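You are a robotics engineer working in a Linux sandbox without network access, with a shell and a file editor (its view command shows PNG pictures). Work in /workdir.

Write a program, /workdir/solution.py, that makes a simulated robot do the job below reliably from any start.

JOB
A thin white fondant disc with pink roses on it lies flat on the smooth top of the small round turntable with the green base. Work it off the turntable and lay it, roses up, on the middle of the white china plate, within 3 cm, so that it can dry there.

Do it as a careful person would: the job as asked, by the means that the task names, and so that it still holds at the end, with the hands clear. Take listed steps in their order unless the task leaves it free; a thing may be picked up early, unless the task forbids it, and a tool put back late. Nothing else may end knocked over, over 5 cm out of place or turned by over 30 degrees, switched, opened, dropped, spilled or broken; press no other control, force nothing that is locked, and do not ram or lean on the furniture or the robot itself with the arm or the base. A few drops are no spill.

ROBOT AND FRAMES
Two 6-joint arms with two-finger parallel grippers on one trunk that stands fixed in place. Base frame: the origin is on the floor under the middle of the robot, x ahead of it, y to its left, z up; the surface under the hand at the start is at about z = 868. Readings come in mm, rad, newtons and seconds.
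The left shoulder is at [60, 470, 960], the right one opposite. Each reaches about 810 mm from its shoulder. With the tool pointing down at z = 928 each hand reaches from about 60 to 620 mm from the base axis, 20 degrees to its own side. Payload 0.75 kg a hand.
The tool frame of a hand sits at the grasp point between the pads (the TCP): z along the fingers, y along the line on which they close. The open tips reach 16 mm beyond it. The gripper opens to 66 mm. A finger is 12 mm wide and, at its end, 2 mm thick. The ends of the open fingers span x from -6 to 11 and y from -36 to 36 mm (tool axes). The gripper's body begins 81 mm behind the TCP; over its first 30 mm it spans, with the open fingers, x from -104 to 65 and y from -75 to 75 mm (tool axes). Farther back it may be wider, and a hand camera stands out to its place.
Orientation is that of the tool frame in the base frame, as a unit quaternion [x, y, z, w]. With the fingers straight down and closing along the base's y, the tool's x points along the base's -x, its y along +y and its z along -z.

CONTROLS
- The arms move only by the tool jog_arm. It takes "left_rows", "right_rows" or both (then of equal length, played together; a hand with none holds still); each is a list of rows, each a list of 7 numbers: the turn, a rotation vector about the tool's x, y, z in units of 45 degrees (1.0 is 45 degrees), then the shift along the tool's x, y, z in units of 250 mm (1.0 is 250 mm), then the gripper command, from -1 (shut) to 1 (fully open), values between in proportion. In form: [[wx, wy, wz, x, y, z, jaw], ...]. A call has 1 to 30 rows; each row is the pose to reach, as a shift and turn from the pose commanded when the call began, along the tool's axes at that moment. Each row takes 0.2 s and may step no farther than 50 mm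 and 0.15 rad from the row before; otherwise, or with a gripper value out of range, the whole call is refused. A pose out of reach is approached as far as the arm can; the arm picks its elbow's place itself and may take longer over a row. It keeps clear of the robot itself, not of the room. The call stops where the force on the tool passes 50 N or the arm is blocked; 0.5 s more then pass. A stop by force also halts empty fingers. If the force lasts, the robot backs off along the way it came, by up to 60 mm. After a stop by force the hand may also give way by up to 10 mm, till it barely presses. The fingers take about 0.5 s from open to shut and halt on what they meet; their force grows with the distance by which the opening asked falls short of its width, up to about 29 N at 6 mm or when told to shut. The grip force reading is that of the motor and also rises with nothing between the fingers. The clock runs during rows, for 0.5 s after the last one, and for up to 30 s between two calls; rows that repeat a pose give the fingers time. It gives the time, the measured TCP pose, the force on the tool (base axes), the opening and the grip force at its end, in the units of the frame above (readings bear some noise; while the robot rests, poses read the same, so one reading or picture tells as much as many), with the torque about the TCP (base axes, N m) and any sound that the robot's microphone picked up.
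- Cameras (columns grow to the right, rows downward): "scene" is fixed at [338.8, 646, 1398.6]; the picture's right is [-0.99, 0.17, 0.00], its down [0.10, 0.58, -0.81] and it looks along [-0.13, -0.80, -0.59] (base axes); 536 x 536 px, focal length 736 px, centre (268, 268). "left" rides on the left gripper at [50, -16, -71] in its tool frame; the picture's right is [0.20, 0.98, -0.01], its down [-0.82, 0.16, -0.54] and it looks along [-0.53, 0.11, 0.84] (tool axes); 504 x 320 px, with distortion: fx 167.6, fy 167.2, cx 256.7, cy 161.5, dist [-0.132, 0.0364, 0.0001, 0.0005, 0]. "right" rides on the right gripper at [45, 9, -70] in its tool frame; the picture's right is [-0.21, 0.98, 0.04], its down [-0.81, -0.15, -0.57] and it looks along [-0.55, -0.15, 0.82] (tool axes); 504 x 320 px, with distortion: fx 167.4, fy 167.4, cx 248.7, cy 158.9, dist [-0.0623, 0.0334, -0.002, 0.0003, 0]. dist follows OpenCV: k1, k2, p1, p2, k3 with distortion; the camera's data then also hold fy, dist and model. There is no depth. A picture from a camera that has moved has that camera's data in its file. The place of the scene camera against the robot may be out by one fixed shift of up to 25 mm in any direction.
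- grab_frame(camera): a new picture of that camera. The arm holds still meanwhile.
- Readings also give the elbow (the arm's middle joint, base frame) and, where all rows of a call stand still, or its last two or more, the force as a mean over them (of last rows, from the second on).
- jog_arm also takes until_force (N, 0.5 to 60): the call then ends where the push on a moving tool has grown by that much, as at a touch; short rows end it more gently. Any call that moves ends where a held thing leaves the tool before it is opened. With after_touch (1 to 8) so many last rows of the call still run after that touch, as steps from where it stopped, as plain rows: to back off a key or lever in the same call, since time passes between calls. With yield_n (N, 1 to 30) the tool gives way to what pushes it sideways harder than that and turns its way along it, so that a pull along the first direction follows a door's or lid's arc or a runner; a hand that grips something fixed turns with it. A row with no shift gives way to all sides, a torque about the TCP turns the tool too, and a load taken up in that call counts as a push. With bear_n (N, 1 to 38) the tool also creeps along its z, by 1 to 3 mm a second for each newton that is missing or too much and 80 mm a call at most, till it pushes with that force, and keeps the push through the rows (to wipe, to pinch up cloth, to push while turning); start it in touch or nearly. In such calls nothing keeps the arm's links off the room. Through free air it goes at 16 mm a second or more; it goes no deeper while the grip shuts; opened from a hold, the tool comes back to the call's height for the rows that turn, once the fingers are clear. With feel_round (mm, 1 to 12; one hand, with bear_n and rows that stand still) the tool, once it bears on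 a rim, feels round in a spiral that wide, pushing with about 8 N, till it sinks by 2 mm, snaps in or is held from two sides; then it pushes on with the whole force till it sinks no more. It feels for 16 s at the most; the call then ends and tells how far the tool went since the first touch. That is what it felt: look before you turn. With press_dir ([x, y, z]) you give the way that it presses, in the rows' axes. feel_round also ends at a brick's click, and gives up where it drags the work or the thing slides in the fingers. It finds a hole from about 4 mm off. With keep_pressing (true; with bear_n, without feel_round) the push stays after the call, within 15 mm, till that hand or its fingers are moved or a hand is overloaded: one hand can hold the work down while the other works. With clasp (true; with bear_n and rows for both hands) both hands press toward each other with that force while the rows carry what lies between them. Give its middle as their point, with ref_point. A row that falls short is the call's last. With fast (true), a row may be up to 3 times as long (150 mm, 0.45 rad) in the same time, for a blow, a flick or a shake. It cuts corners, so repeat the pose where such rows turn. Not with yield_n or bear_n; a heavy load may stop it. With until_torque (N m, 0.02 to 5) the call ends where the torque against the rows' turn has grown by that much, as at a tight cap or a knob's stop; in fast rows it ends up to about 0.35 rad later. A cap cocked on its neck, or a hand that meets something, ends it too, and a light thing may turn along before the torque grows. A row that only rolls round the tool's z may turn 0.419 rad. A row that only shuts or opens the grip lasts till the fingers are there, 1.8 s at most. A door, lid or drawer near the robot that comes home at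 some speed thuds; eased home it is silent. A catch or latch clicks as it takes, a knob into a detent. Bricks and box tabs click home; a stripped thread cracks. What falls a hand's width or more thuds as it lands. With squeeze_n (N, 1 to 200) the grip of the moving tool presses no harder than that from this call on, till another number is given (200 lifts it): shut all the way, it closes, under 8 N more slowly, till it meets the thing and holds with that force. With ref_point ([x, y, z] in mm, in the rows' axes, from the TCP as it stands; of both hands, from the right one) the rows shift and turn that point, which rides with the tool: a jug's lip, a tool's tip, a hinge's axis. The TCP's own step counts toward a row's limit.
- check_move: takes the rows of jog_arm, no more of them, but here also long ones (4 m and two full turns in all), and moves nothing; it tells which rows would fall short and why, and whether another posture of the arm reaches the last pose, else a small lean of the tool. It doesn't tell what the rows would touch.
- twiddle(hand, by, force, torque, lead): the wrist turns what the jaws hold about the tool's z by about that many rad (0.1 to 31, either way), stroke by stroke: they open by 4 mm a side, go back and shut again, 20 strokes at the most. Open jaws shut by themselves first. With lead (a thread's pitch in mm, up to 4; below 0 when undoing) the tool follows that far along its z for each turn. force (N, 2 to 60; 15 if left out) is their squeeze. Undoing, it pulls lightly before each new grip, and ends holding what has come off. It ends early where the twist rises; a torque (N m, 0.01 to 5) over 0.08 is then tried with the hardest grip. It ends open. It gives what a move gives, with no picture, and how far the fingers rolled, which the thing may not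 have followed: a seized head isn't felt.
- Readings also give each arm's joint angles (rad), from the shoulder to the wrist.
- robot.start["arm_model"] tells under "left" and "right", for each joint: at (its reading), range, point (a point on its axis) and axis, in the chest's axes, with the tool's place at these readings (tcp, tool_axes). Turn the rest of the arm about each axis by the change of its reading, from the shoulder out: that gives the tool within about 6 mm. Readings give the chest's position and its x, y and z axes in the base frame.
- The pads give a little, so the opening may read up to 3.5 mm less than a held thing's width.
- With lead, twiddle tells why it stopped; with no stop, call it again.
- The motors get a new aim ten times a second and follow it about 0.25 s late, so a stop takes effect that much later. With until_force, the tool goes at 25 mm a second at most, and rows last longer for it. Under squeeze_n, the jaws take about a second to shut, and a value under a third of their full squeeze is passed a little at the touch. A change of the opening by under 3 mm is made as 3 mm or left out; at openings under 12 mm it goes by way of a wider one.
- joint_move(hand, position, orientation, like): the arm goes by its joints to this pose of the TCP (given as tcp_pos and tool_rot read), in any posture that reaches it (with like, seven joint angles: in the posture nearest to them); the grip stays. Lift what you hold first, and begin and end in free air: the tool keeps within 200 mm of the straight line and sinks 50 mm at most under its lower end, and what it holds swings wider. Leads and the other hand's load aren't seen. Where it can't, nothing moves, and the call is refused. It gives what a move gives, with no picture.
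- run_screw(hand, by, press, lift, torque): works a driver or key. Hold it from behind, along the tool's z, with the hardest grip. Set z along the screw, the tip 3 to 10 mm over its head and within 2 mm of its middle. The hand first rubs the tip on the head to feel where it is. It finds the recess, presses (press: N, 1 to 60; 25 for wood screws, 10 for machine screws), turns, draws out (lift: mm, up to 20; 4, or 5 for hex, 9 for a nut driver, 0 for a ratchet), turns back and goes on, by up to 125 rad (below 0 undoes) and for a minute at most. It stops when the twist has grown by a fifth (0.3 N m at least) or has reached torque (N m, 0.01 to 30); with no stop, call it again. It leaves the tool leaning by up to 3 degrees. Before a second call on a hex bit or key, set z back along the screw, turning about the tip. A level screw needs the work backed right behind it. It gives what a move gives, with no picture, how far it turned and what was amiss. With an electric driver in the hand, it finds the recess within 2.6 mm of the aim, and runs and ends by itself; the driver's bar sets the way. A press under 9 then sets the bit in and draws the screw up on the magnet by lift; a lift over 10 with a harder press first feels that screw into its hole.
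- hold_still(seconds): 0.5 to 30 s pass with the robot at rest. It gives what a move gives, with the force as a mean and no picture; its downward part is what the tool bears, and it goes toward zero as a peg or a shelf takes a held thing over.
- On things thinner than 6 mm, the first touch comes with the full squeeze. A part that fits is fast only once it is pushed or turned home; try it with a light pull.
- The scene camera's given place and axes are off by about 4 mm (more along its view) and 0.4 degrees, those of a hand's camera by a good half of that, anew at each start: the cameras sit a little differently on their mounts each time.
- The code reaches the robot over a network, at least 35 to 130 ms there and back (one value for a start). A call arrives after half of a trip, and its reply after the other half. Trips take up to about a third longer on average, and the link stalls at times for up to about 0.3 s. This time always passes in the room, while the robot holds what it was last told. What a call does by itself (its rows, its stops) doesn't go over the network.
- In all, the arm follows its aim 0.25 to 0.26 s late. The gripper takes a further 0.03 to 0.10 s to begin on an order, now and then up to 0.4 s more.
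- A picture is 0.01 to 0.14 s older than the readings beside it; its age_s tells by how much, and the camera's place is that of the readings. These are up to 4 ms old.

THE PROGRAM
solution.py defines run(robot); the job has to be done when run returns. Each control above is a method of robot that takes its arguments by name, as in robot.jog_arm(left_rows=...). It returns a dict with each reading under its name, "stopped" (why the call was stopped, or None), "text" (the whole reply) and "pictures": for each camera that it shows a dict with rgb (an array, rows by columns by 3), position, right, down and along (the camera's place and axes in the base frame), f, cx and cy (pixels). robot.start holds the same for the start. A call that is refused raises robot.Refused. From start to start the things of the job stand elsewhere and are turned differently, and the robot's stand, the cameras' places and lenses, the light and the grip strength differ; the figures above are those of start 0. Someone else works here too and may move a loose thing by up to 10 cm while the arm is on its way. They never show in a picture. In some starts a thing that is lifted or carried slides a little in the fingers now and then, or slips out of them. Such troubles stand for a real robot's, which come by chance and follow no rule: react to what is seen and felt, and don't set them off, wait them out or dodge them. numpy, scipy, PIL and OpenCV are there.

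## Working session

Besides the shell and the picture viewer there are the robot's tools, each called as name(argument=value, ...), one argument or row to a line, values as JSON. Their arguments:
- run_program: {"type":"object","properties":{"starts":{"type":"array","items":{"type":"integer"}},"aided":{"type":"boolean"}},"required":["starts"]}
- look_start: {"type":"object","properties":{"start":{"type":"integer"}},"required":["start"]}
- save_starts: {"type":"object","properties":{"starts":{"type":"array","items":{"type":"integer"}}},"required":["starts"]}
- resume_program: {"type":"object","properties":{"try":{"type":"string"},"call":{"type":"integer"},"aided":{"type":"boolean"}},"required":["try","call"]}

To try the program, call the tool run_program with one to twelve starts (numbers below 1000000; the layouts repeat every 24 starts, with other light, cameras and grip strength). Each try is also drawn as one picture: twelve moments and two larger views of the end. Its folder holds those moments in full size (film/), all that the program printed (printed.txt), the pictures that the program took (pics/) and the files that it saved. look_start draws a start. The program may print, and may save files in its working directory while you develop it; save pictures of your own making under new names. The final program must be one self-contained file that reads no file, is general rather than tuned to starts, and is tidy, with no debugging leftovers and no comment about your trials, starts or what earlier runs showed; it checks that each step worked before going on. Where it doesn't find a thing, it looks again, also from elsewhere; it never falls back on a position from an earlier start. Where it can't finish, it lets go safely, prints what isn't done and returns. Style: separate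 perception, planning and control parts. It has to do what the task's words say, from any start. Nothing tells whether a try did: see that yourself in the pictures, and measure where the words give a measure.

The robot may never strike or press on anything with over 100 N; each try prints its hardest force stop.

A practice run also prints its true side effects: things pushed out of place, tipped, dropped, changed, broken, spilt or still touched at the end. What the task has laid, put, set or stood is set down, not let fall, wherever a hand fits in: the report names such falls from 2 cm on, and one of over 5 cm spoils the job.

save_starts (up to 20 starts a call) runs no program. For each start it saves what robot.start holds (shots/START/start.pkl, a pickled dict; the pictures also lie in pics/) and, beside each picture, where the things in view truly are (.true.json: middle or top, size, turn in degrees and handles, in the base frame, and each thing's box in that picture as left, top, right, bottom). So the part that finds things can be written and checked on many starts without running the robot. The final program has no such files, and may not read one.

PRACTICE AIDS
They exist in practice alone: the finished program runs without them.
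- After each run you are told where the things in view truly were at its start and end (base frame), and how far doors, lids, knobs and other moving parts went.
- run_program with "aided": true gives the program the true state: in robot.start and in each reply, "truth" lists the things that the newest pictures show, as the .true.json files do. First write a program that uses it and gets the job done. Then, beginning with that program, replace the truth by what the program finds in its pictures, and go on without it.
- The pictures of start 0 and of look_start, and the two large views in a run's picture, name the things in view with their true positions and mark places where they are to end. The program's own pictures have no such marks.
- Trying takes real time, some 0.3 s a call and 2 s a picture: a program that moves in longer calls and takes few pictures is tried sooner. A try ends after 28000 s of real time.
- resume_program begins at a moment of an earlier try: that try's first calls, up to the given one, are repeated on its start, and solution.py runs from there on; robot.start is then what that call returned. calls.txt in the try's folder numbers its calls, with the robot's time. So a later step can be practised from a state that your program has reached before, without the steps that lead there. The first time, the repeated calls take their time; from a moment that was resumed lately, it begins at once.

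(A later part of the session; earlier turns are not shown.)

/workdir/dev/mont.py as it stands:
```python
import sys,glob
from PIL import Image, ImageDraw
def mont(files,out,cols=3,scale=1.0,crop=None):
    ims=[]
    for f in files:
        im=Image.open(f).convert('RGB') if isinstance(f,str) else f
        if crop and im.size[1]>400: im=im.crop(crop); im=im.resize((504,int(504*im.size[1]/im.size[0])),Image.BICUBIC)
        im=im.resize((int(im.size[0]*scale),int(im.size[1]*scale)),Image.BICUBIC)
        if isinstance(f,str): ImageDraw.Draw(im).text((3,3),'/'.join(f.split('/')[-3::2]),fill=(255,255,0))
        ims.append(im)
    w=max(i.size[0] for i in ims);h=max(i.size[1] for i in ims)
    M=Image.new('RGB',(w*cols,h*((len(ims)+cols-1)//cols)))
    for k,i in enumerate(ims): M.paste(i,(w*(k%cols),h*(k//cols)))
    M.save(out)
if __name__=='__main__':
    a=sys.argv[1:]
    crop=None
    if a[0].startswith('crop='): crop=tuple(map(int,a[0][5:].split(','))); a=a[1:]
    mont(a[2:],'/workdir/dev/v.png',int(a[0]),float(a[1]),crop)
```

```bash
cd /workdir && cat dev/lib.py dev/kin.py dev/base.py && cat dev/track.py | head -80
```

```text
import glob,sys,pickle,json
sys.path.insert(0,'/workdir/dev')
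src=''.join(open(f).read() for f in sorted(glob.glob('/workdir/src/*.py')))
open('/workdir/dev/_all.py','w').write(src)
from _all import *
from reach import things
from mont import mont
from PIL import Image
np.set_printoptions(precision=1,suppress=True,linewidth=200)
def thing(r,n):
    for t in r.get('truth') or []:
        if t['name']==n: return t
def draw(pic,sets,k=2):
    im=cv2.resize(pic.rgb.astype(np.uint8),None,fx=k,fy=k,interpolation=cv2.INTER_CUBIC)
    for pts,col in sets:
        for p in np.reshape(pts,(-1,2)):
            if np.abs(p).max()<3000: cv2.circle(im,tuple(((p+.5)*k*16-8).astype(int)),20,col,-1,cv2.LINE_AA,4)
    return Image.fromarray(im)
import numpy as np
from scipy.spatial.transform import Rotation as Rot
def rotm(v):
    v=np.asarray(v,float); a=np.sqrt(v@v)
    if a<1e-12: return np.eye(3)
    x,y,z=v/a; K=np.array([[0,-z,y],[z,0,-x],[-y,x,0]])
    return np.eye(3)+np.sin(a)*K+(1-np.cos(a))*K@K
def rotv(R): return Rot.from_matrix(R).as_rotvec()
class Kin:
    def __init__(s,start,side):
        m=start['arm_model'][side]; o=np.array(start['chest position'],float)
        s.idx=[i for i,a in enumerate(m['axis']) if np.linalg.norm(a)>0.5]
        s.at=np.array(m['at'])[s.idx]; s.rng=np.array(m['range'])[s.idx]
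        s.pt=np.array(m['point'])[s.idx]+o; s.ax=np.array(m['axis'])[s.idx]; s.ax/=np.linalg.norm(s.ax,axis=1)[:,None]
        s.tcp=np.array(m['tcp'])+o; s.R0=Rot.from_matrix(np.array(m['tool_axes']).T).as_matrix()
    def fk(s,q):
        R=np.eye(3);t=np.zeros(3);P=[];A=[]
        for i in range(6):
            P.append(R@s.pt[i]+t);A.append(R@s.ax[i])
            Ri=rotm(s.ax[i]*(q[i]-s.at[i])); t=t+R@(s.pt[i]-Ri@s.pt[i]); R=R@Ri
        p=R@s.tcp+t; P=np.array(P);A=np.array(A)
        J=np.vstack([np.cross(A,p-P).T,A.T])
        return p,R@s.R0,J,P
    def ik(s,p,R,q,it=30):
        q=np.array(q,float); W=np.array([1,1,1,200,200,200.])
        for _ in range(it):
            a,B,J,_=s.fk(q); e=np.r_[p-a,rotv(R@B.T)]*W
            if np.linalg.norm(e)<0.2: return q,True
            J=J*W[:,None]; d=np.linalg.solve(J.T@J+25*np.eye(6),J.T@e)
            d*=min(1,0.4/np.abs(d).max()); q=np.clip(q+d,s.rng[:,0],s.rng[:,1])
        return q,False
def side_pose(heading,pitch,up):
    """fingers along heading, pitched down, tool y up (+1) or down (-1)"""
    h=np.array([np.cos(heading),np.sin(heading),0]); Z=np.array([0,0,1.])
    z=h*np.cos(pitch)-Z*np.sin(pitch); y=up*(h*np.sin(pitch)+Z*np.cos(pitch))
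    return np.column_stack([np.cross(y,z),y,z])
def down_pose(xaz,lean=0.):
    """fingers down, tool x along azimuth xaz; lean>0 points the fingers toward +x tool"""
    x=np.array([np.cos(xaz),np.sin(xaz),0]); z=np.array([0,0,-1.])
    return np.column_stack([x,np.cross(z,x),z])@rotm([0,lean,0])
import numpy as np, pickle, time
from scipy.spatial.transform import Rotation as Rot
np.set_printoptions(precision=1, suppress=True, linewidth=200)
LOG=[]
class Arm:
    def __init__(s, robot, side):
        s.robot, s.side = robot, side
        s.last = robot.start
        s.cp, s.cR = s.p.copy(), s.R.copy()
        s.jaw = 1.0
    @property
    def p(s): return np.array(s.last[s.side+'_tcp_pos'],float)
    @property
    def R(s): return Rot.from_quat(s.last[s.side+'_tool_rot']).as_matrix()
    @property
    def F(s): return np.array(s.last[s.side+'_wrist_force'],float)
    @property
    def q(s): return np.array(s.last[s.side+'_joint angles'],float)
    def go(s, p=None, R=None, jaw=None, step=25., rstep=0.12, hold=0, tag='', **kw):
        p = s.cp if p is None else np.array(p,float); R = s.cR if R is None else R
        if jaw is not None: s.jaw=jaw
        d = s.cR.T@(p-s.cp); w = Rot.from_matrix(s.cR.T@R).as_rotvec()
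        n = int(max(1,np.ceil(np.linalg.norm(d)/step),np.ceil(np.linalg.norm(w)/rstep)))
        rows=[list(w*k/n/(np.pi/4))+list(d*k/n/250)+[s.jaw] for k in range(1,n+1)]
        rows+= [rows[-1]]*hold
        rows=[[float(v) for v in r] for r in rows]
        s.last = s.robot.jog_arm(**{s.side+'_rows':rows}, **kw)
        s.cp, s.cR = p.copy(), R.copy()
        s.show(tag)
        return s.last
    def show(s,tag=''):
        print(tag,'t',s.last['time_s'],'cmd',s.cp,'read',s.p,'err',s.p-s.cp,'rerr',np.degrees(Rot.from_matrix(s.R@s.cR.T).as_rotvec()),'F',s.F,'T',s.last[s.side+'_ft_torque'],'gap',s.last[s.side+'_finger_gap'],s.last[s.side+'_gripper_force'],'stop',s.last['stopped'])
def grab(robot,cam,tag=''):
    r=robot.grab_frame(camera=cam); LOG.append((tag,cam,r)); return r
def save():
    pickle.dump(LOG,open('log.pkl','wb'))
def truth(r):
    t=r.get('truth')
    return t
DOWN=np.array([[-1,0,0],[0,1,0],[0,0,-1.]])
import sys;sys.path.insert(0,'/workdir/dev')
from kin import *
import pickle
np.set_printoptions(precision=1,suppress=True,linewidth=200,formatter={'float':lambda x:'%5.1f'%x})
L=pickle.load(open(sys.argv[1]+'/log.pkl','rb')); st=L.pop(); k=Kin(st,'right')
qp=k.at
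for tag,cp,cR,r in L:
    q=np.array(r['right_joint angles'])[k.idx]; p=np.array(r['right_tcp_pos']);R=Rot.from_quat(r['right_tool_rot']).as_matrix()
    a,B,J,_=k.fk(q); qc,_=k.ik(cp,cR,q)
    tau=J[:3].T@np.array(r['right_wrist_force'])/1000+J[3:].T@np.array(r['right_ft_torque'])
    print('%-6s'%tag,'fk%.1f'%np.linalg.norm(a-p),'dq',(q-qp)*1000,'e',(q-qc)*1000,'ez%5.1f'%(p-cp)[2],'tau',tau[[1,2,4]]); qp=q
```

View /workdir/start0/pics/000_scene.png

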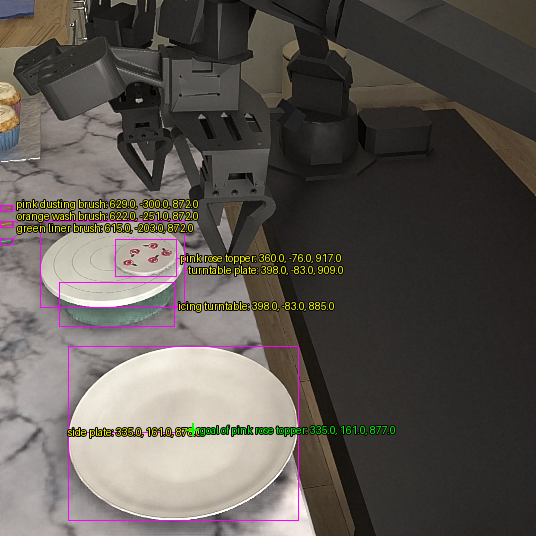

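```bash
cd /workdir && python3 dev/track.py runs/005_start0 | cut -c1-170 | head -90; cat dev/t_pnp.py dev/t_err.py
```

```text
init   fk0.6 dq [ 11.6 -210.6 281.2 -198.7 -279.4 -175.4] e [ -2.2  25.1 -12.7   7.1  11.5   2.0] ez -8.8 tau [ -1.3  -6.4  -4.3]
down   fk0.4 dq [  0.0  -4.0  19.0  -2.0 -16.0   0.0] e [ -2.2  21.9  -4.9   5.4   5.6  -0.1] ez -9.6 tau [ -1.2  -6.6  -4.5]
down   fk0.3 dq [  0.0   0.0   9.0  -1.0 -10.0   0.0] e [ -2.1  22.6  -6.8   4.7   5.7  -2.2] ez -9.0 tau [ -1.4  -6.6  -4.4]
down   fk0.2 dq [  0.0  -1.0  10.0   0.0  -9.0   0.0] e [ -2.1  22.1  -7.6   5.0   6.7  -4.3] ez -8.3 tau [ -1.2  -6.1  -4.1]
down   fk0.3 dq [  0.0   0.0   9.0   0.0  -8.0   0.0] e [ -2.1  22.5  -9.1   5.4   8.7  -6.4] ez -8.1 tau [ -1.8  -6.6  -4.2]
down   fk0.6 dq [  0.0   0.0  11.0   0.0 -11.0   2.0] e [ -2.1  22.8  -8.6   5.8   7.6  -6.6] ez -7.9 tau [ -1.2  -6.2  -4.1]
down   fk0.6 dq [  0.0   0.0  10.0   0.0 -10.0   2.0] e [ -2.1  23.0  -8.9   6.2   7.5  -6.7] ez -8.0 tau [ -1.0  -6.1  -4.1]
down   fk0.1 dq [  0.0   0.0   7.0  -2.0  -7.0   1.0] e [ -2.1  23.0 -11.9   4.6  10.3  -7.8] ez -7.5 tau [ -1.2  -6.2  -4.0]
down   fk0.4 dq [  0.0   0.0  12.0   0.0 -13.0   2.0] e [ -2.1  23.0  -9.9   5.1   7.1  -7.9] ez -7.7 tau [ -1.2  -6.1  -4.0]
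down   fk0.3 dq [  0.0   0.0   9.0   0.0 -10.0   2.0] e [ -2.1  22.8 -10.7   5.6   6.8  -8.0] ez -7.5 tau [ -1.2  -6.0  -3.9]
down   fk0.3 dq [  0.0   0.0  10.0   0.0 -11.0   3.0] e [ -2.1  22.6 -10.3   6.1   5.5  -7.2] ez -7.6 tau [ -1.4  -5.9  -3.7]
down   fk0.6 dq [  0.0   0.0  13.0   0.0 -10.0   2.0] e [ -2.1  22.3  -6.9   6.6   5.1  -7.3] ez -8.3 tau [ -1.3  -6.2  -4.0]
down   fk0.4 dq [  0.0   0.0  10.0  -2.0 -11.0   2.0] e [ -2.1  21.8  -6.2   5.2   3.7  -7.4] ez -8.3 tau [ -0.9  -6.1  -4.0]
back   fk0.3 dq [  5.0 -13.0  21.0  -2.0  -5.0  10.0] e [ -5.3  21.9  -3.9   5.2   2.5  -7.0] ez -9.5 tau [ -1.1  -6.3  -4.1]
back   fk0.4 dq [  9.0 -12.0  14.0  -1.0   0.0   9.0] e [ -4.7  22.6  -8.0   6.3   6.0  -7.6] ez -8.5 tau [ -1.0  -6.4  -4.1]
back   fk0.3 dq [  8.0 -12.0  17.0  -2.0  -1.0  11.0] e [ -5.2  23.2  -8.8   6.4   8.2  -6.3] ez -8.4 tau [ -1.3  -6.6  -4.1]
back   fk0.1 dq [  9.0 -14.0  18.0  -4.0  -4.0   8.0] e [ -4.8  21.6  -8.1   4.5   7.1  -8.2] ez -7.7 tau [ -0.8  -6.0  -3.9]
back   fk0.8 dq [  9.0 -11.0  19.0  -1.0  -5.0  13.0] e [ -4.6  22.8  -6.1   5.6   4.9  -5.2] ez -9.0 tau [ -0.7  -5.6  -3.6]
back   fk0.4 dq [  9.0 -14.0  19.0  -2.0  -4.0  10.0] e [ -4.6  20.9  -3.6   5.7   3.3  -5.3] ez -8.2 tau [ -1.3  -6.4  -3.9]
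back   fk0.6 dq [  8.0 -12.0  16.0  -4.0  -3.0   9.0] e [ -5.7  20.7  -3.8   3.8   2.5  -6.5] ez -8.3 tau [ -0.8  -6.1  -3.9]
back   fk0.2 dq [ 11.0 -10.0  16.0  -1.0  -4.0  12.0] e [ -3.9  22.4  -3.7   5.0   0.5  -4.9] ez -8.8 tau [ -0.8  -5.9  -3.7]
back   fk0.4 dq [ 10.0 -14.0  14.0  -4.0   0.0  12.0] e [ -3.4  19.9  -5.1   3.1   2.1  -3.3] ez -7.5 tau [ -0.7  -5.8  -3.7]
back   fk0.4 dq [  9.0 -12.0  15.0  -2.0   0.0   9.0] e [ -3.9  19.2  -5.1   3.2   3.6  -4.9] ez -7.0 tau [ -0.5  -5.8  -3.7]
back   fk0.4 dq [ 12.0 -11.0  14.0  -3.0   0.0  12.0] e [ -1.7  19.4  -5.9   2.4   4.8  -3.6] ez -6.5 tau [ -0.6  -5.7  -3.6]
back   fk0.5 dq [  9.0 -12.0  14.0  -2.0   0.0  11.0] e [ -2.6  18.4  -6.3   2.5   5.8  -3.4] ez -6.2 tau [ -0.5  -5.6  -3.5]
hold   fk0.5 dq [  0.0   0.0   0.0   0.0   0.0   1.0] e [ -2.6  18.4  -6.3   2.5   5.8  -2.4] ez -6.3 tau [ -0.8  -5.7  -3.5]
hold   fk0.5 dq [  0.0   0.0   0.0   0.0   0.0   0.0] e [ -2.6  18.4  -6.3   2.5   5.8  -2.4] ez -6.3 tau [ -0.5  -5.8  -3.7]
up     fk0.4 dq [  0.0   0.0   0.0   0.0   0.0   0.0] e [ -2.6  19.9   5.1   1.6  -6.7   0.7] ez-10.4 tau [  2.2  -0.4  -1.7]
up     fk0.5 dq [  0.0  -2.0  -3.0   0.0  14.0   0.0] e [ -2.7  19.2  13.9   0.8  -5.5   3.8] ez-12.3 tau [  4.0   3.2   0.0]
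up     fk0.5 dq [  2.0  -2.0 -14.0   0.0  16.0  -3.0] e [ -0.7  18.1  12.2   0.0  -2.3   4.0] ez-11.6 tau [  3.7   3.2   0.2]
up     fk0.6 dq [  0.0   0.0 -14.0   0.0  12.0  -2.0] e [ -0.7  18.8  10.6  -0.7  -3.0   5.1] ez-11.8 tau [  3.7   3.1   0.1]
up     fk0.5 dq [  0.0  -1.0  -7.0   0.0  11.0  -3.0] e [ -0.6  17.8  16.8  -1.5  -4.9   5.3] ez-12.7 tau [  3.9   3.2   0.1]
up     fk0.5 dq [  0.0  -2.0 -12.0   0.0  10.0  -4.0] e [ -0.7  16.9  16.8  -2.2  -7.6   4.4] ez-12.9 tau [  3.7   3.2   0.2]
up     fk0.4 dq [  0.0   0.0 -16.0   2.0  16.0  -3.0] e [ -0.7  17.0  14.0  -0.8  -4.6   4.5] ez-12.1 tau [  4.0   3.1  -0.1]
up     fk0.4 dq [  0.0   0.0 -12.0   0.0  12.0  -4.0] e [ -0.7  17.1  15.2  -1.4  -5.5   3.6] ez-12.3 tau [  3.6   3.0   0.1]
fwd    fk0.3 dq [ -7.0   0.0 -18.0   3.0   0.0 -12.0] e [  4.2   3.0  15.5  -0.8  -7.0   4.3] ez -6.5 tau [  2.9   4.4   1.6]
fwd    fk0.7 dq [-13.0   0.0 -19.0   2.0   4.0 -14.0] e [  2.9 -11.1  15.0  -1.3  -4.6   2.9] ez  0.0 tau [  1.9   5.6   2.9]
fwd    fk0.2 dq [-10.0   9.0 -23.0   4.0   3.0 -12.0] e [  4.3 -16.2  10.9   0.2  -3.6   3.3] ez  3.4 tau [  2.2   6.3   3.4]
fwd    fk0.5 dq [-10.0  15.0 -19.0   3.0   2.0 -12.0] e [  5.5 -15.7  11.3   0.8  -4.0   3.5] ez  3.0 tau [  2.2   6.6   3.7]
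fwd    fk0.9 dq [-13.0  13.0 -15.0   2.0   3.0 -13.0] e [  3.4 -17.5  16.4   0.4  -3.8   2.5] ez  3.2 tau [  2.0   6.2   3.6]
fwd    fk0.8 dq [-10.0  14.0 -21.0   3.0   4.0 -10.0] e [  4.1 -18.6  16.1   1.0  -3.0   4.4] ez  3.7 tau [  2.0   6.2   3.5]
fwd    fk0.9 dq [-11.0  17.0 -25.0   2.0   3.0 -12.0] e [  3.6 -16.9  12.5   0.6  -3.6   4.1] ez  2.9 tau [  1.9   6.3   3.7]
fwd    fk0.6 dq [ -8.0  16.0 -19.0   2.0   4.0 -11.0] e [  5.9 -16.6  15.4   0.2  -3.6   4.6] ez  3.1 tau [  2.0   6.3   3.7]
lat    fk0.2 dq [-14.0   0.0  -2.0   3.0   0.0 -12.0] e [  5.1 -12.9   8.2   0.5   0.6   5.4] ez  2.9 tau [  0.1   2.4   2.0]
lat    fk0.2 dq [-14.0   0.0   0.0   4.0   0.0 -14.0] e [  4.3  -9.4   3.3   1.7   4.6   4.2] ez  2.8 tau [ -0.9  -0.8   0.0]
lat    fk0.8 dq [-16.0   0.0   2.0   3.0  -2.0 -16.0] e [  1.6  -6.2   0.9   1.8   6.5   1.1] ez  2.9 tau [ -1.8  -3.2  -1.3]
lat    fk0.7 dq [-14.0   0.0   0.0   4.0  -3.0 -14.0] e [  0.9  -3.2  -3.2   2.9   7.3   0.2] ez  2.8 tau [ -2.0  -4.4  -2.1]
lat    fk0.7 dq [-12.0   0.0   9.0   3.0  -7.0 -12.0] e [  2.3  -0.6   2.0   3.0   4.0   1.3] ez -0.2 tau [ -2.0  -4.7  -2.4]
lat    fk1.0 dq [-16.0   0.0   0.0   4.0  -2.0 -16.0] e [ -0.2   1.8  -1.3   4.0   5.6  -1.4] ez  0.0 tau [ -1.4  -3.7  -1.9]
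slowup fk0.3 dq [ 79.0  36.0 -260.0 -16.0 221.0  35.0] e [ -1.1 -17.0  19.3   2.5 -10.4   1.1] ez  1.8 tau [  3.3   7.1   4.3]
hold   fk0.7 dq [  1.0   0.0  -2.0  -2.0   4.0   0.0] e [ -0.1 -17.0  17.3   0.5  -6.4   1.1] ez  2.2 tau [  2.7   6.6   4.3]
slowdn fk0.6 dq [  0.0   0.0 232.0  -1.0 -203.0  44.0] e [ -0.1  19.4  -5.6   2.2   4.3  -0.4] ez -7.9 tau [ -1.3  -6.2  -4.0]
hold   fk0.6 dq [  0.0   0.0   2.0   0.0  -1.0   0.0] e [ -0.1  19.5  -3.6   2.2   3.3  -0.4] ez -8.2 tau [ -1.3  -6.3  -4.1]
fastup fk0.3 dq [  0.0   0.0 -227.0   0.0 200.0 -39.0] e [ -0.1 -16.9  24.2  -0.6 -10.3   6.1] ez  0.3 tau [  2.6   6.0   3.7]
hold   fk0.4 dq [  0.0   0.0  -5.0   0.0   6.0   0.0] e [ -0.1 -17.0  19.3  -0.5  -4.4   6.1] ez  1.8 tau [  2.8   6.2   3.8]
fastdn fk0.3 dq [  0.0   0.0 235.0   0.0 -208.0  41.0] e [ -0.1  19.5  -0.7   2.2   1.3   1.5] ez -9.0 tau [ -0.7  -6.0  -4.3]
hold   fk0.5 dq [  0.0   0.0   5.0   0.0  -5.0   1.0] e [ -0.1  19.7   4.1   2.2  -3.6   2.5] ez-11.0 tau [ -1.3  -6.5  -4.3]
side   fk0.4 dq [297.0 -270.0 658.0 -997.0 -496.0 -710.0] e [  5.1  19.9  -8.0  -0.8  16.9  18.0] ez -4.9 tau [  1.5  -3.6  -2.2]
down   fk0.2 dq [  2.0  -2.0  13.0 -12.0  -5.0  11.0] e [  7.1  13.2  -3.7  -2.7  16.7  12.9] ez -3.6 tau [  0.8  -3.6  -1.9]
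down   fk0.6 dq [  0.0   0.0   5.0 -11.0  -9.0   8.0] e [  7.2   8.2  -7.2  -3.4  12.4   4.6] ez -0.6 tau [ -0.0  -3.4  -1.5]
down   fk0.3 dq [  0.0   0.0  10.0  -8.0  -3.0  12.0] e [  7.2   3.1  -5.6  -0.8  13.9   0.0] ez  1.2 tau [ -0.3  -3.6  -1.4]
down   fk0.3 dq [  0.0   0.0   7.0  -9.0  -4.0  16.0] e [  7.2  -2.1  -6.9   0.9  14.3  -0.7] ez  3.8 tau [ -0.9  -3.4  -1.1]
down   fk0.4 dq [  0.0   0.0   7.0 -14.0  -7.0  19.0] e [  7.2  -7.4  -8.2  -2.2  11.6   1.4] ez  6.5 tau [ -2.4  -3.4  -0.3]
down   fk0.7 dq [  0.0   0.0  11.0 -11.0  -3.0  16.0] e [  7.2 -13.0  -5.2  -2.1  12.7   0.2] ez  8.2 tau [ -2.1  -2.7  -0.1]
down   fk0.4 dq [  0.0   4.0   5.0  -8.0  -4.0  16.0] e [  7.2 -14.7  -8.1   1.1  12.7  -0.9] ez  9.8 tau [ -2.4  -2.8   0.1]
down   fk1.1 dq [  0.0   7.0  11.0 -14.0  -3.0  19.0] e [  7.2 -13.8  -4.7  -1.5  13.5   0.7] ez  9.2 tau [ -2.6  -2.8   0.2]
fwd    fk0.5 dq [-11.0   7.0   0.0  -2.0 -11.0   0.0] e [ 10.0 -14.4   4.5  -1.5  13.9   7.2] ez  5.6 tau [ -1.2   1.1   1.4]
fwd    fk0.9 dq [-14.0   8.0   0.0  -2.0 -10.0  -5.0] e [  9.4 -14.2  13.9  -1.8  15.1   8.8] ez  2.3 tau [ -0.0   4.3   2.3]
fwd    fk0.9 dq [-14.0   4.0  -9.0   0.0 -11.0  -9.0] e [  8.7 -18.0  14.6  -0.6  15.0   6.5] ez  3.4 tau [ -0.3   3.8   2.1]
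fwd    fk0.6 dq [-14.0  10.0 -14.0   0.0 -12.0 -10.0] e [  7.7 -16.0  10.5   0.3  13.7   3.5] ez  3.8 tau [ -0.5   3.9   2.4]
fwd    fk0.2 dq [-12.0   7.0  -9.0   0.0 -10.0  -6.0] e [  8.6 -17.2  11.7   1.1  14.3   4.6] ez  3.6 tau [  0.1   4.1   2.1]
fwd    fk0.3 dq [-14.0  11.0 -12.0  -2.0 -13.0  -7.0] e [  7.2 -14.5  10.2  -0.5  11.6   4.8] ez  3.0 tau [ -0.0   4.0   2.1]
fwd    fk0.5 dq [-12.0   7.0  -7.0  -1.0 -12.0  -3.0] e [  7.6 -16.0  14.0  -1.2   9.8   9.1] ez  2.5 tau [ -0.2   3.7   2.0]
fwd    fk0.6 dq [-16.0   8.0 -11.0  -2.0 -10.0  -7.0] e [  3.8 -16.6  14.0  -3.3   9.8   9.6] ez  2.3 tau [ -0.6   3.7   2.3]
up     fk0.4 dq [ -1.0   2.0  -8.0   7.0  -2.0 -18.0] e [  2.8  -9.0  13.5  -9.5   4.1   9.9] ez  0.5 tau [  0.6   4.3   1.9]
up     fk1.1 dq [  0.0   0.0  -7.0  16.0   0.0 -17.0] e [  2.8  -3.4  14.2  -6.5   0.3  11.1] ez -2.1 tau [  1.7   4.3   1.0]
up     fk0.4 dq [  0.0   0.0  -9.0  10.0   5.0 -18.0] e [  2.8   2.0  13.0  -9.3   1.4  11.0] ez -4.6 tau [  2.0   3.9   0.7]
up     fk0.8 dq [  0.0   0.0  -3.0  12.0   5.0 -13.0] e [  2.8   7.4  17.8  -9.8   2.2  15.8] ez -8.3 tau [  3.1   3.8   0.3]
up     fk0.3 dq [  0.0   0.0 -13.0  13.0   4.0 -20.0] e [  2.8  12.4  12.9  -9.3   2.0  13.4] ez -9.6 tau [  3.7   4.3   0.3]
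up     fk0.4 dq [  0.0   0.0  -8.0  12.0   3.0 -17.0] e [  2.8  17.4  13.0  -9.6   0.6  13.8] ez-11.5 tau [  4.0   4.2   0.1]
up     fk0.5 dq [  0.0  -2.0  -7.0  12.0   6.0 -18.0] e [  2.8  19.6  15.1  -9.9   2.0  13.3] ez-13.9 tau [  4.2   3.6  -0.3]
up     fk0.4 dq [  0.0  -3.0 -11.0  12.0   5.0 -19.0] e [  2.8  21.1  12.8  -9.9   2.2  11.5] ez-13.6 tau [  4.4   3.9  -0.2]
from lib import *
from scipy.optimize import least_squares
def pnp(pic,T,rings=(),dbg=False):
    t=T['pink rose topper'];tt=T['turntable plate']
    R=np.hypot(*(np.array(tt['handles'][0])-tt['centre'])[:2]); R=T['icing turntable']['size'][0]*0.592 if 'icing turntable' in T else R
    top=t['centre'][2]-2.2;C=np.array([*tt['centre'][:2],top]); D=np.array([*t['centre'][:2],top+4.4]);r=t['size'][0]/2*0.99;yaw=np.radians(t['yaw'])
    g=find_disc(pic,D[2],(20,55))
    if g is None: return
    n,px=measure_marks(pic,g[0],disc_axes(*g[1:]))
    if len(n)<3: return
    p0,A0=pic.place.copy(),pic.axes.copy(); E=[]
    def setx(x): pic.place=p0+x[:3];pic.axes=turn(x[3:6])@A0
    def f(x):
        setx(x); o=[(pic.project(D+[x[6],x[7],0]+MARKS[n]@disc_axes(r*(1+x[9]),yaw+x[8]))-px).ravel()/0.3,x[:3]/30,x[3:6]/0.15,x[6:8]/0.5,x[8:9]/0.006,x[9:10]/0.01]
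        for k,(a,q,nn) in E: o.append(((pic.project(circle(C,R*k,a))-q)*nn).sum(1)/0.5)
        return np.concatenate(o)
    x=np.zeros(10)
    for w in (8,4,2,2,0):
        s=least_squares(f,x,loss='cauchy',f_scale=2,x_scale=[1,1,1,.01,.01,.01,1,1,.01,.01]);x=s.x;setx(x)
        if not w: break
        n,px=measure_marks(pic,D+[x[6],x[7],0],disc_axes(r*(1+x[9]),yaw+x[8]))
        an=np.linspace(0,2*np.pi,90,endpoint=False)
        far=((circle(C,R,an)-pic.place)*circle(0,1,an)).sum(1)>-8
        E=[(1,measure_rim(pic,C,R,an[far],w))]
        if w<5:
            for k in rings: E.append((k,measure_rim(pic,C,R*k,an[length((circle(C,R*k,an)-D)[:,:2])>r+8],w,True)))
    return x,p0,A0,C,R,D,r,n,px,E,s
if __name__=='__main__':
  for st in (0,3,11,14):
    L=pickle.load(open(f'/workdir/runs/004_start{st}/log.pkl','rb'))
    for tag,cam,r,rd in L:
        if cam=='scene' or tag not in ('mid','low'): continue
        pic=Picture(r['pictures'][cam]);T={t['name']:t for t in r['truth']}
        o=pnp(pic,T)
        if o is None: continue
        x,p0,A0,C,R,D,rr=o[:7]
        an=np.linspace(0,2*np.pi,180);ks=np.arange(0.1,1.05,0.004);P=np.array([circle(C,R*k,an) for k in ks])
        v=pic.sample(pic.project(P)).mean(-1); v[~pic.shows(P)|(length((P-D)[...,:2])<rr+8)]=np.nan
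        d2=np.nanmedian(v[:-10]+v[10:]-2*v[5:-5],1); k2=ks[5:-5]
        print(st,tag,[round(float(k2[(k2>a)&(k2<b)][np.nanargmax(d2[(k2>a)&(k2<b)])]),3) if np.isfinite(d2[(k2>a)&(k2<b)]).any() else 0 for a,b in((.15,.4),(.4,.7),(.7,.9))],x[6:8],round(x[9],3))
from t_pnp import *
ims=[]
for st in (0,3,11,14,5):
    L=pickle.load(open(f'/workdir/runs/004_start{st}/log.pkl','rb'))
    for tag,cam,r,rd in L:
        if cam=='scene' or 'plate' in tag: continue
        pic=Picture(r['pictures'][cam]);T={t['name']:t for t in r['truth']}
        if 'pink rose topper' not in T or 'turntable plate' not in T: continue
        if tag=='side2' and st!=5: ims.append(draw(pic,[],3).crop((500,0,980,560)))
        o=pnp(pic,T,(0.308,0.564,0.82))
        if o is None: continue
        x,p0,A0,C,R,D,rr,n,px,E,s=o
        tcp=np.array(rd[cam+'_tcp_pos']); true=pic.place+turn(x[3:6])@(tcp-p0)
        Rt=Rotation.from_quat(rd[cam+'_tool_rot']).as_matrix()
        print(st,'%-6s'%tag,'dTCP',true-tcp,'drot',np.degrees(x[3:6]),'tool',np.degrees(Rt.T@x[3:6]),len(n),[len(e[1][0]) for e in E],'rms%.2f'%np.median(np.abs(s.fun)))
mont(ims,'v.png',4)
```

```bash
cd /workdir && python3 -c "
import pickle,json
s=pickle.load(open('shots/0/start.pkl','rb'))
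print({k:v for k,v in s.items() if k not in('pictures','text')})
for c,p in s['pictures'].items(): print(c,{k:v for k,v in p.items() if k!='rgb'})
"; ls shots/0 shots/0/*; cat dev/reach.py | head -30; cat shots/0/pics/*scene*.true.json | python3 -c "
import json,sys
d=json.load(sys.stdin)
for t in (d if isinstance(d,list) else d.get('things',d)): print(t)"
```

```text
{'stopped': None, 'time_s': 0.0, 'left_tcp_pos': [297.7, 193.1, 1116.2], 'left_tool_rot': [0.0, 1.0, 0.004, -0.004], 'left_wrist_force': [-0.2, 0.8, -0.1], 'left_ft_torque': [0.01, -0.02, -0.04], 'left_finger_gap': 65.9, 'left_gripper_force': 0.0, 'left_joint angles': [0.86, 0.045, 0.0, 1.326, 0.0, 1.782, 0.86], 'left_elbow': [107.9, 414.0, 1256.9], 'right_tcp_pos': [346.2, -75.7, 1036.9], 'right_tool_rot': [-0.001, 1.0, -0.006, -0.004], 'right_wrist_force': [-0.2, 0.6, 0.7], 'right_ft_torque': [-0.09, -0.01, 0.04], 'right_finger_gap': 65.9, 'right_gripper_force': 0.1, 'right_joint angles': [0.944, 0.487, 0.0, 0.953, 0.0, 1.717, 0.941], 'right_elbow': [173.0, -313.9, 1197.1], 'chest position': [0.0, -0.1, 960.0], 'chest axes': [[1.0, 0.0, 0.0], [0.0, 1.0, 0.0], [0.0, 0.0, 1.0]], 'arm_model': {'left': {'at': [0.86097, 0.04608, 0.0, 1.32662, 0.00052, 1.78163, 0.85992], 'range': [[-3.05433, 3.05433], [-1.81514, 1.22173], [0.0, 0.0], [0.03491, 3.10669], [-3.05433, 3.05433], [-1.8326, 2.19911], [-3.05433, 3.05433]], 'point': [[60.0, 470.0, -48.1], [60.0, 470.0, 0.0], [60.0, 470.0, 0.0], [107.8, 414.4, 296.9], [235.6, 265.7, 336.3], [299.5, 191.3, 356.0], [298.5, 192.3, 251.2]], 'axis': [[0.0, 0.0, -1.0], [0.7585, 0.6517, 0.0], [0.0, 0.0, 0.0], [0.7585, 0.6517, 0.0], [-0.6389, 0.7437, -0.1968], [0.7586, 0.6516, -0.0006], [0.0088, -0.0093, 0.9999]], 'slides': [False, False, False, False, False, False, False], 'tcp':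 [297.8, 193.2, 156.2], 'tool_axes': [[-1.0, 0.0004, 0.008], [0.0005, 1.0, 0.0093], [-0.008, 0.0093, -0.9999]]}, 'right': {'at': [0.94335, 0.4866, 0.0, 0.95278, -0.00035, 1.7174, 0.94143], 'range': [[-3.05433, 3.05433], [-1.81514, 1.22173], [0.0, 0.0], [0.03491, 3.10669], [-3.05433, 3.05433], [-1.8326, 2.19911], [-3.05433, 3.05433]], 'point': [[60.0, -470.0, -48.0], [60.0, -470.0, 0.0], [60.0, -470.0, 0.0], [173.3, -313.8, 237.3], [289.7, -153.3, 263.5], [347.9, -73.0, 276.6], [346.9, -74.4, 171.9]], 'axis': [[0.0, 0.0, 1.0], [-0.8095, 0.5871, 0.0], [0.0, 0.0, 0.0], [-0.8095, 0.5871, 0.0], [0.582, 0.8026, 0.131], [-0.8095, 0.5871, -0.0003], [-0.0087, -0.0125, -0.9999]], 'slides': [False, False, False, False, False, False, False], 'tcp': [346.2, -75.6, 76.9], 'tool_axes': [[-1.0, -0.0012, 0.0079], [-0.0013, 0.9999, -0.0125], [-0.0079, -0.0125, -0.9999]]}}}
scene {'position': array([ 338.8,  646. , 1398.6]), 'right': array([-0.9861,  0.1664,  0.    ]), 'down': array([ 0.0977,  0.579 , -0.8094]), 'along': array([-0.1347, -0.7982, -0.5872]), 'f': 736.3, 'cx': 268.0, 'cy': 268.0, 'age_s': 0.075}
right {'position': array([ 300.5,  -66.8, 1107.9]), 'right': array([ 0.2079,  0.9767, -0.0539]), 'down': array([ 0.8109, -0.1413,  0.5679]), 'along': array([ 0.547 , -0.1617, -0.8214]), 'f': 167.4, 'cx': 248.7, 'cy': 158.9, 'fy': 167.4, 'dist': array([-0.0623,  0.0334, -0.002 ,  0.0003,  0.    ]), 'model': 'radial', 'age_s': 0.079}
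left {'position': array([ 248.4,  176. , 1187.1]), 'right': array([-0.1955,  0.9805,  0.019 ]), 'down': array([0.8272, 0.1546, 0.5403]), 'along': array([ 0.5267,  0.1214, -0.8413]), 'f': 167.6, 'cx': 256.7, 'cy': 161.5, 'fy': 167.2, 'dist': array([-1.32e-01,  3.64e-02,  1.00e-04,  5.00e-04,  0.00e+00]), 'model': 'radial', 'age_s': 0.075}
shots/0/start.pkl

shots/0:
pics
start.pkl

shots/0/pics:
000_left.json
000_left.png
000_left.true.json
000_right.json
000_right.png
000_right.true.json
000_scene.json
000_scene.png
000_scene.true.json
import sys;sys.path.insert(0,'/workdir/dev')
from kin import *
import pickle,json
np.set_printoptions(precision=2,suppress=True,linewidth=200)
def things(s):
    T={}
    for c in ['scene','left','right']:
        for t in json.load(open(f'/workdir/shots/{s}/pics/000_{c}.true.json'))['things']: T[t['name']]=t
    return T
def path(k,q,p,R,n=12):
    a,B,_,_=k.fk(q); w=rotv(R@B.T); ok=True;mn=9
    for i in range(1,n+1):
        q,o=k.ik(a+(p-a)*i/n,rotm(w*i/n)@B,q); ok&=o; mn=min(mn,abs(q[4]))
    return q,ok,mn
if __name__=='__main__':
  for s in [0,2,3,5,10,11,14,16,18,23]:
    d=pickle.load(open(f'/workdir/shots/{s}/start.pkl','rb'));T=things(s)
    c=np.array(T['turntable plate']['centre']);pl=np.array(T['side plate']['centre'])
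    side='left' if c[1]>0 else 'right';k=Kin(d,side)
    print(s,side,c,pl)
    for up in (1,-1):
      for hd in (-30,0,20,40):
        h=np.radians(hd);u=np.array([np.cos(h),np.sin(h),0])
        q,ok0,_=path(k,k.at,c+[0,0,100],down_pose(h+np.pi))
        q,ok,mn=path(k,q,c-110*u+[0,0,15],side_pose(h,np.radians(28),up))
        q2,ok2,mn2=path(k,q,pl-35*u+[0,0,35],side_pose(h,np.radians(38),up))
        print('  ',up,hd,ok,round(mn,2),q,k.fk(q)[3][4].round(),'|',ok2,round(mn2,2),q2)
{'name': 'pink rose topper', 'centre': [360.0, -76.0, 917.0], 'size': [72.0, 71.0, 4.0], 'yaw': -70.0, 'tilt': 0, 'foot_top_z': [915.0, 919.0], 'box': [115, 239, 176, 276]}
{'name': 'side plate', 'centre': [335.0, 161.0, 878.0], 'size': [214.0, 211.0, 20.0], 'yaw': 1.0, 'tilt': 0, 'foot_top_z': [868.0, 888.0], 'box': [68, 346, 298, 520]}
{'name': 'turntable plate', 'centre': [398.0, -83.0, 909.0], 'handles': [[317.0, -85.0, 911.0]], 'moves': 'turns', 'axis': [0.0, 0.0, 1.0], 'pivot': [398.0, -83.0, 868.0], 'now': 0.0, 'shut_open': [0.0, 360.0], 'box': [40, 221, 184, 307]}
{'name': 'icing turntable', 'centre': [398.0, -83.0, 885.0], 'size': [137.0, 137.0, 36.0], 'yaw': -89.0, 'tilt': 0, 'foot_top_z': [868.0, 903.0], 'box': [59, 282, 174, 326]}
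{'name': 'green liner brush', 'centre': [615.0, -203.0, 872.0], 'size': [8.0, 8.0, 165.0], 'yaw': -176.0, 'tilt': 90, 'foot_top_z': [867.0, 877.0], 'box': [0, 238, 13, 244]}
{'name': 'orange wash brush', 'centre': [622.0, -251.0, 872.0], 'size': [9.0, 9.0, 171.0], 'yaw': -180.0, 'tilt': 90, 'foot_top_z': [867.0, 877.0], 'box': [0, 221, 13, 227]}
{'name': 'purple paintbrush', 'centre': [642.0, 73.0, 872.0], 'size': [8.0, 8.0, 161.0], 'yaw': -56.0, 'tilt': 90, 'foot_top_z': [867.0, 877.0]}
{'name': 'part-painted topper', 'centre': [584.0, 205.0, 870.0], 'size': [73.0, 75.0, 4.0], 'yaw': -86.0, 'tilt': 0, 'foot_top_z': [868.0, 872.0]}
{'name': 'pink dusting brush', 'centre': [629.0, -300.0, 872.0], 'size': [12.0, 12.0, 175.0], 'yaw': 176.0, 'tilt': 90, 'foot_top_z': [865.0, 878.0], 'box': [0, 205, 12, 211]}
{'name': 'washing-up liquid', 'centre': [440.0, 533.0, 981.0], 'size': [83.0, 53.0, 227.0], 'yaw': -157.0, 'tilt': 0, 'foot_top_z': [868.0, 1095.0]}
{'name': 'gold dust pan', 'centre': [725.0, -94.0, 874.0], 'size': [59.0, 56.0, 13.0], 'yaw': -80.0, 'tilt': 0, 'foot_top_z': [868.0, 881.0]}
{'name': 'plain topper', 'centre': [705.0, 91.0, 870.0], 'size': [73.0, 71.0, 4.0], 'yaw': -47.0, 'tilt': 0, 'foot_top_z': [868.0, 872.0]}
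```

```bash
cd /workdir/dev && python3 t_err.py 2>&1 | cut -c1-150
```

```text
0 high   dTCP [ 2.8 -1.3 -6.1] drot [-1.3  0.4  0.9] tool [ 0.9  0.6 -1.2] 10 [68, 34, 49, 50] rms0.49
0 high2  dTCP [ 0.6  2.3 -3.1] drot [-1.7  0.3  0.7] tool [ 1.4  0.7 -1.1] 6 [53, 48, 53, 49] rms0.49
0 mid    dTCP [ 1.1  0.1 -4.5] drot [-1.8  0.   0.6] tool [ 1.5  0.5 -1. ] 4 [64, 47, 53, 57] rms0.50
0 low4   dTCP [ 4.8 -1.1 -4.1] drot [-1.4  0.7  0.1] tool [ 1.1  1.  -0.4] 5 [41, 39, 17, 29] rms0.55
0 side1  dTCP [ 8.9 -2.4 -1.6] drot [-1.1 -0.5 -0.6] tool [ 0.2  1.2 -0.8] 4 [56, 38, 28, 41] rms0.47
0 side2  dTCP [10.3 -2.8  0.1] drot [-1.  -0.7 -0.3] tool [ 0.5  0.8 -0.8] 5 [56, 19, 30, 28] rms0.50
3 high   dTCP [ 6.9  0.6 -5.3] drot [-2.6 -1.8  3.5] tool [ 2.1 -1.1 -4.1] 5 [67, 26, 44, 58] rms0.49
3 high2  dTCP [ 7.2  1.7 -4.8] drot [-2.8 -1.4  3.7] tool [ 2.1 -0.7 -4.3] 7 [67, 26, 46, 53] rms0.48
3 mid    dTCP [ 7.   0.3 -3.9] drot [-2.5 -1.3  3.6] tool [ 1.7 -0.7 -4.2] 10 [88, 31, 54, 67] rms0.47
3 low    dTCP [ 6.3  0.8 -3.3] drot [-2.5 -1.   3.6] tool [ 1.7 -0.4 -4.2] 7 [68, 32, 53, 66] rms0.50
3 low3   dTCP [ 6.3  0.9 -3. ] drot [-2.6 -0.7  3.3] tool [ 1.8 -0.1 -3.8] 7 [49, 27, 34, 40] rms0.47
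3 low4   dTCP [ 8.1  1.1 -3.3] drot [-2.5 -1.3  3.5] tool [ 1.9 -0.6 -4. ] 3 [37, 13, 15, 32] rms0.49
3 side1  dTCP [5.5 9.2 3. ] drot [-1.8 -2.3  3. ] tool [ 1.7 -1.5 -3.5] 5 [49, 25, 32, 30] rms0.47
3 side2  dTCP [5.8 9.9 2.6] drot [-1.8 -2.3  3.2] tool [ 1.7 -1.7 -3.6] 5 [58, 20, 25, 16] rms0.46
11 high   dTCP [3.5 8.5 2.8] drot [-2.2 -5.2  2.4] tool [ 2.2 -4.5 -3.6] 5 [61, 48, 53, 55] rms0.49
11 high2  dTCP [3.  9.  2.1] drot [-2.8 -5.   2.4] tool [ 2.7 -4.1 -3.8] 8 [56, 49, 57, 51] rms0.50
11 mid    dTCP [0.8 9.8 3.7] drot [-2.5 -5.   2.2] tool [ 2.4 -4.2 -3.6] 7 [67, 48, 57, 56] rms0.50
11 low    dTCP [-0.4 10.2  3.9] drot [-2.5 -4.9  2.1] tool [ 2.4 -4.1 -3.4] 5 [61, 50, 55, 51] rms0.50
11 low3   dTCP [-0.7 12.3  3.7] drot [-3.  -4.7  2.6] tool [ 2.8 -3.8 -4. ] 6 [40, 28, 37, 50] rms0.55
11 low4   dTCP [ 0.7 12.9  3.6] drot [-2.5 -4.5  3.3] tool [ 2.  -3.8 -4.4] 7 [34, 59, 16, 24] rms0.51
11 side1  dTCP [-12.1  29.3   6.5] drot [ 0.5 -3.   6.4] tool [ 3.1 -5.3 -3.4] 6 [43, 67, 48, 24] rms0.50
11 side2  dTCP [-14.   30.1   6.7] drot [ 0.6 -2.2  6.9] tool [ 2.2 -6.  -3.4] 5 [42, 54, 37, 15] rms0.49
14 high   dTCP [-0.6 -0.3 -0.2] drot [-3.2 -2.1  0.2] tool [ 2.4 -2.8 -0.9] 8 [73, 0, 51, 77] rms0.46
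14 high2  dTCP [0.6 3.2 0.5] drot [-3.7 -1.6 -0.2] tool [ 3.2 -2.5 -0.6] 9 [57, 0, 55, 64] rms0.45
14 mid    dTCP [0.1 0.5 1.5] drot [-3.4 -2.   0.3] tool [ 2.6 -2.8 -1. ] 8 [65, 0, 52, 67] rms0.49
14 low    dTCP [-0.6  1.5  2.9] drot [-3.5 -1.7  0.1] tool [ 2.8 -2.5 -0.9] 6 [57, 0, 58, 57] rms0.50
14 low3   dTCP [2.2 1.1 2.5] drot [-3.1 -1.3  0.8] tool [ 2.4 -2.1 -1.4] 7 [43, 0, 42, 44] rms0.52
14 low4   dTCP [ 3.  -0.9  2.3] drot [-3.3 -1.6  1.6] tool [ 2.3 -2.4 -2.2] 5 [41, 0, 14, 49] rms0.44
14 side1  dTCP [2.7 5.7 7. ] drot [-1.  -2.4  2.3] tool [ 2.6 -1.8 -1.4] 5 [50, 0, 39, 52] rms0.48
14 side2  dTCP [2.5 3.8 8.1] drot [-1.  -2.7  3.9] tool [ 2.8 -3.2 -2.2] 5 [54, 0, 28, 44] rms0.37
5 high   dTCP [ 3.9  5.8 -1. ] drot [-0.8 -2.   1. ] tool [ 0.8 -1.7 -1.4] 8 [61, 45, 49, 45] rms0.49
5 high2  dTCP [ 5.   7.4 -0.9] drot [-0.8 -2.2  1.6] tool [ 0.6 -1.9 -2. ] 5 [48, 45, 59, 55] rms0.49
5 mid    dTCP [3.7 6.2 0.1] drot [-0.8 -2.2  2. ] tool [ 0.4 -1.9 -2.3] 6 [64, 45, 58, 58] rms0.51
5 low    dTCP [2.3 7.1 0.5] drot [-1.1 -2.1  2. ] tool [ 0.6 -1.8 -2.4] 7 [48, 0, 48, 60] rms0.49
5 low4   dTCP [2.5 8.4 0.5] drot [-0.8 -2.6  2.8] tool [ 0.2 -2.4 -3.1] 5 [37, 0, 36, 40] rms0.47
5 side1  dTCP [-3.1 13.3 -1.3] drot [-0.4 -1.4  2.3] tool [ 1.3 -1.5 -1.8] 6 [31, 0, 23, 32] rms0.48
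5 side2  dTCP [-4.  13.1 -1. ] drot [-0.6 -0.8  3.8] tool [ 0.7 -2.9 -2.5] 6 [42, 0, 9, 9] rms0.35
```

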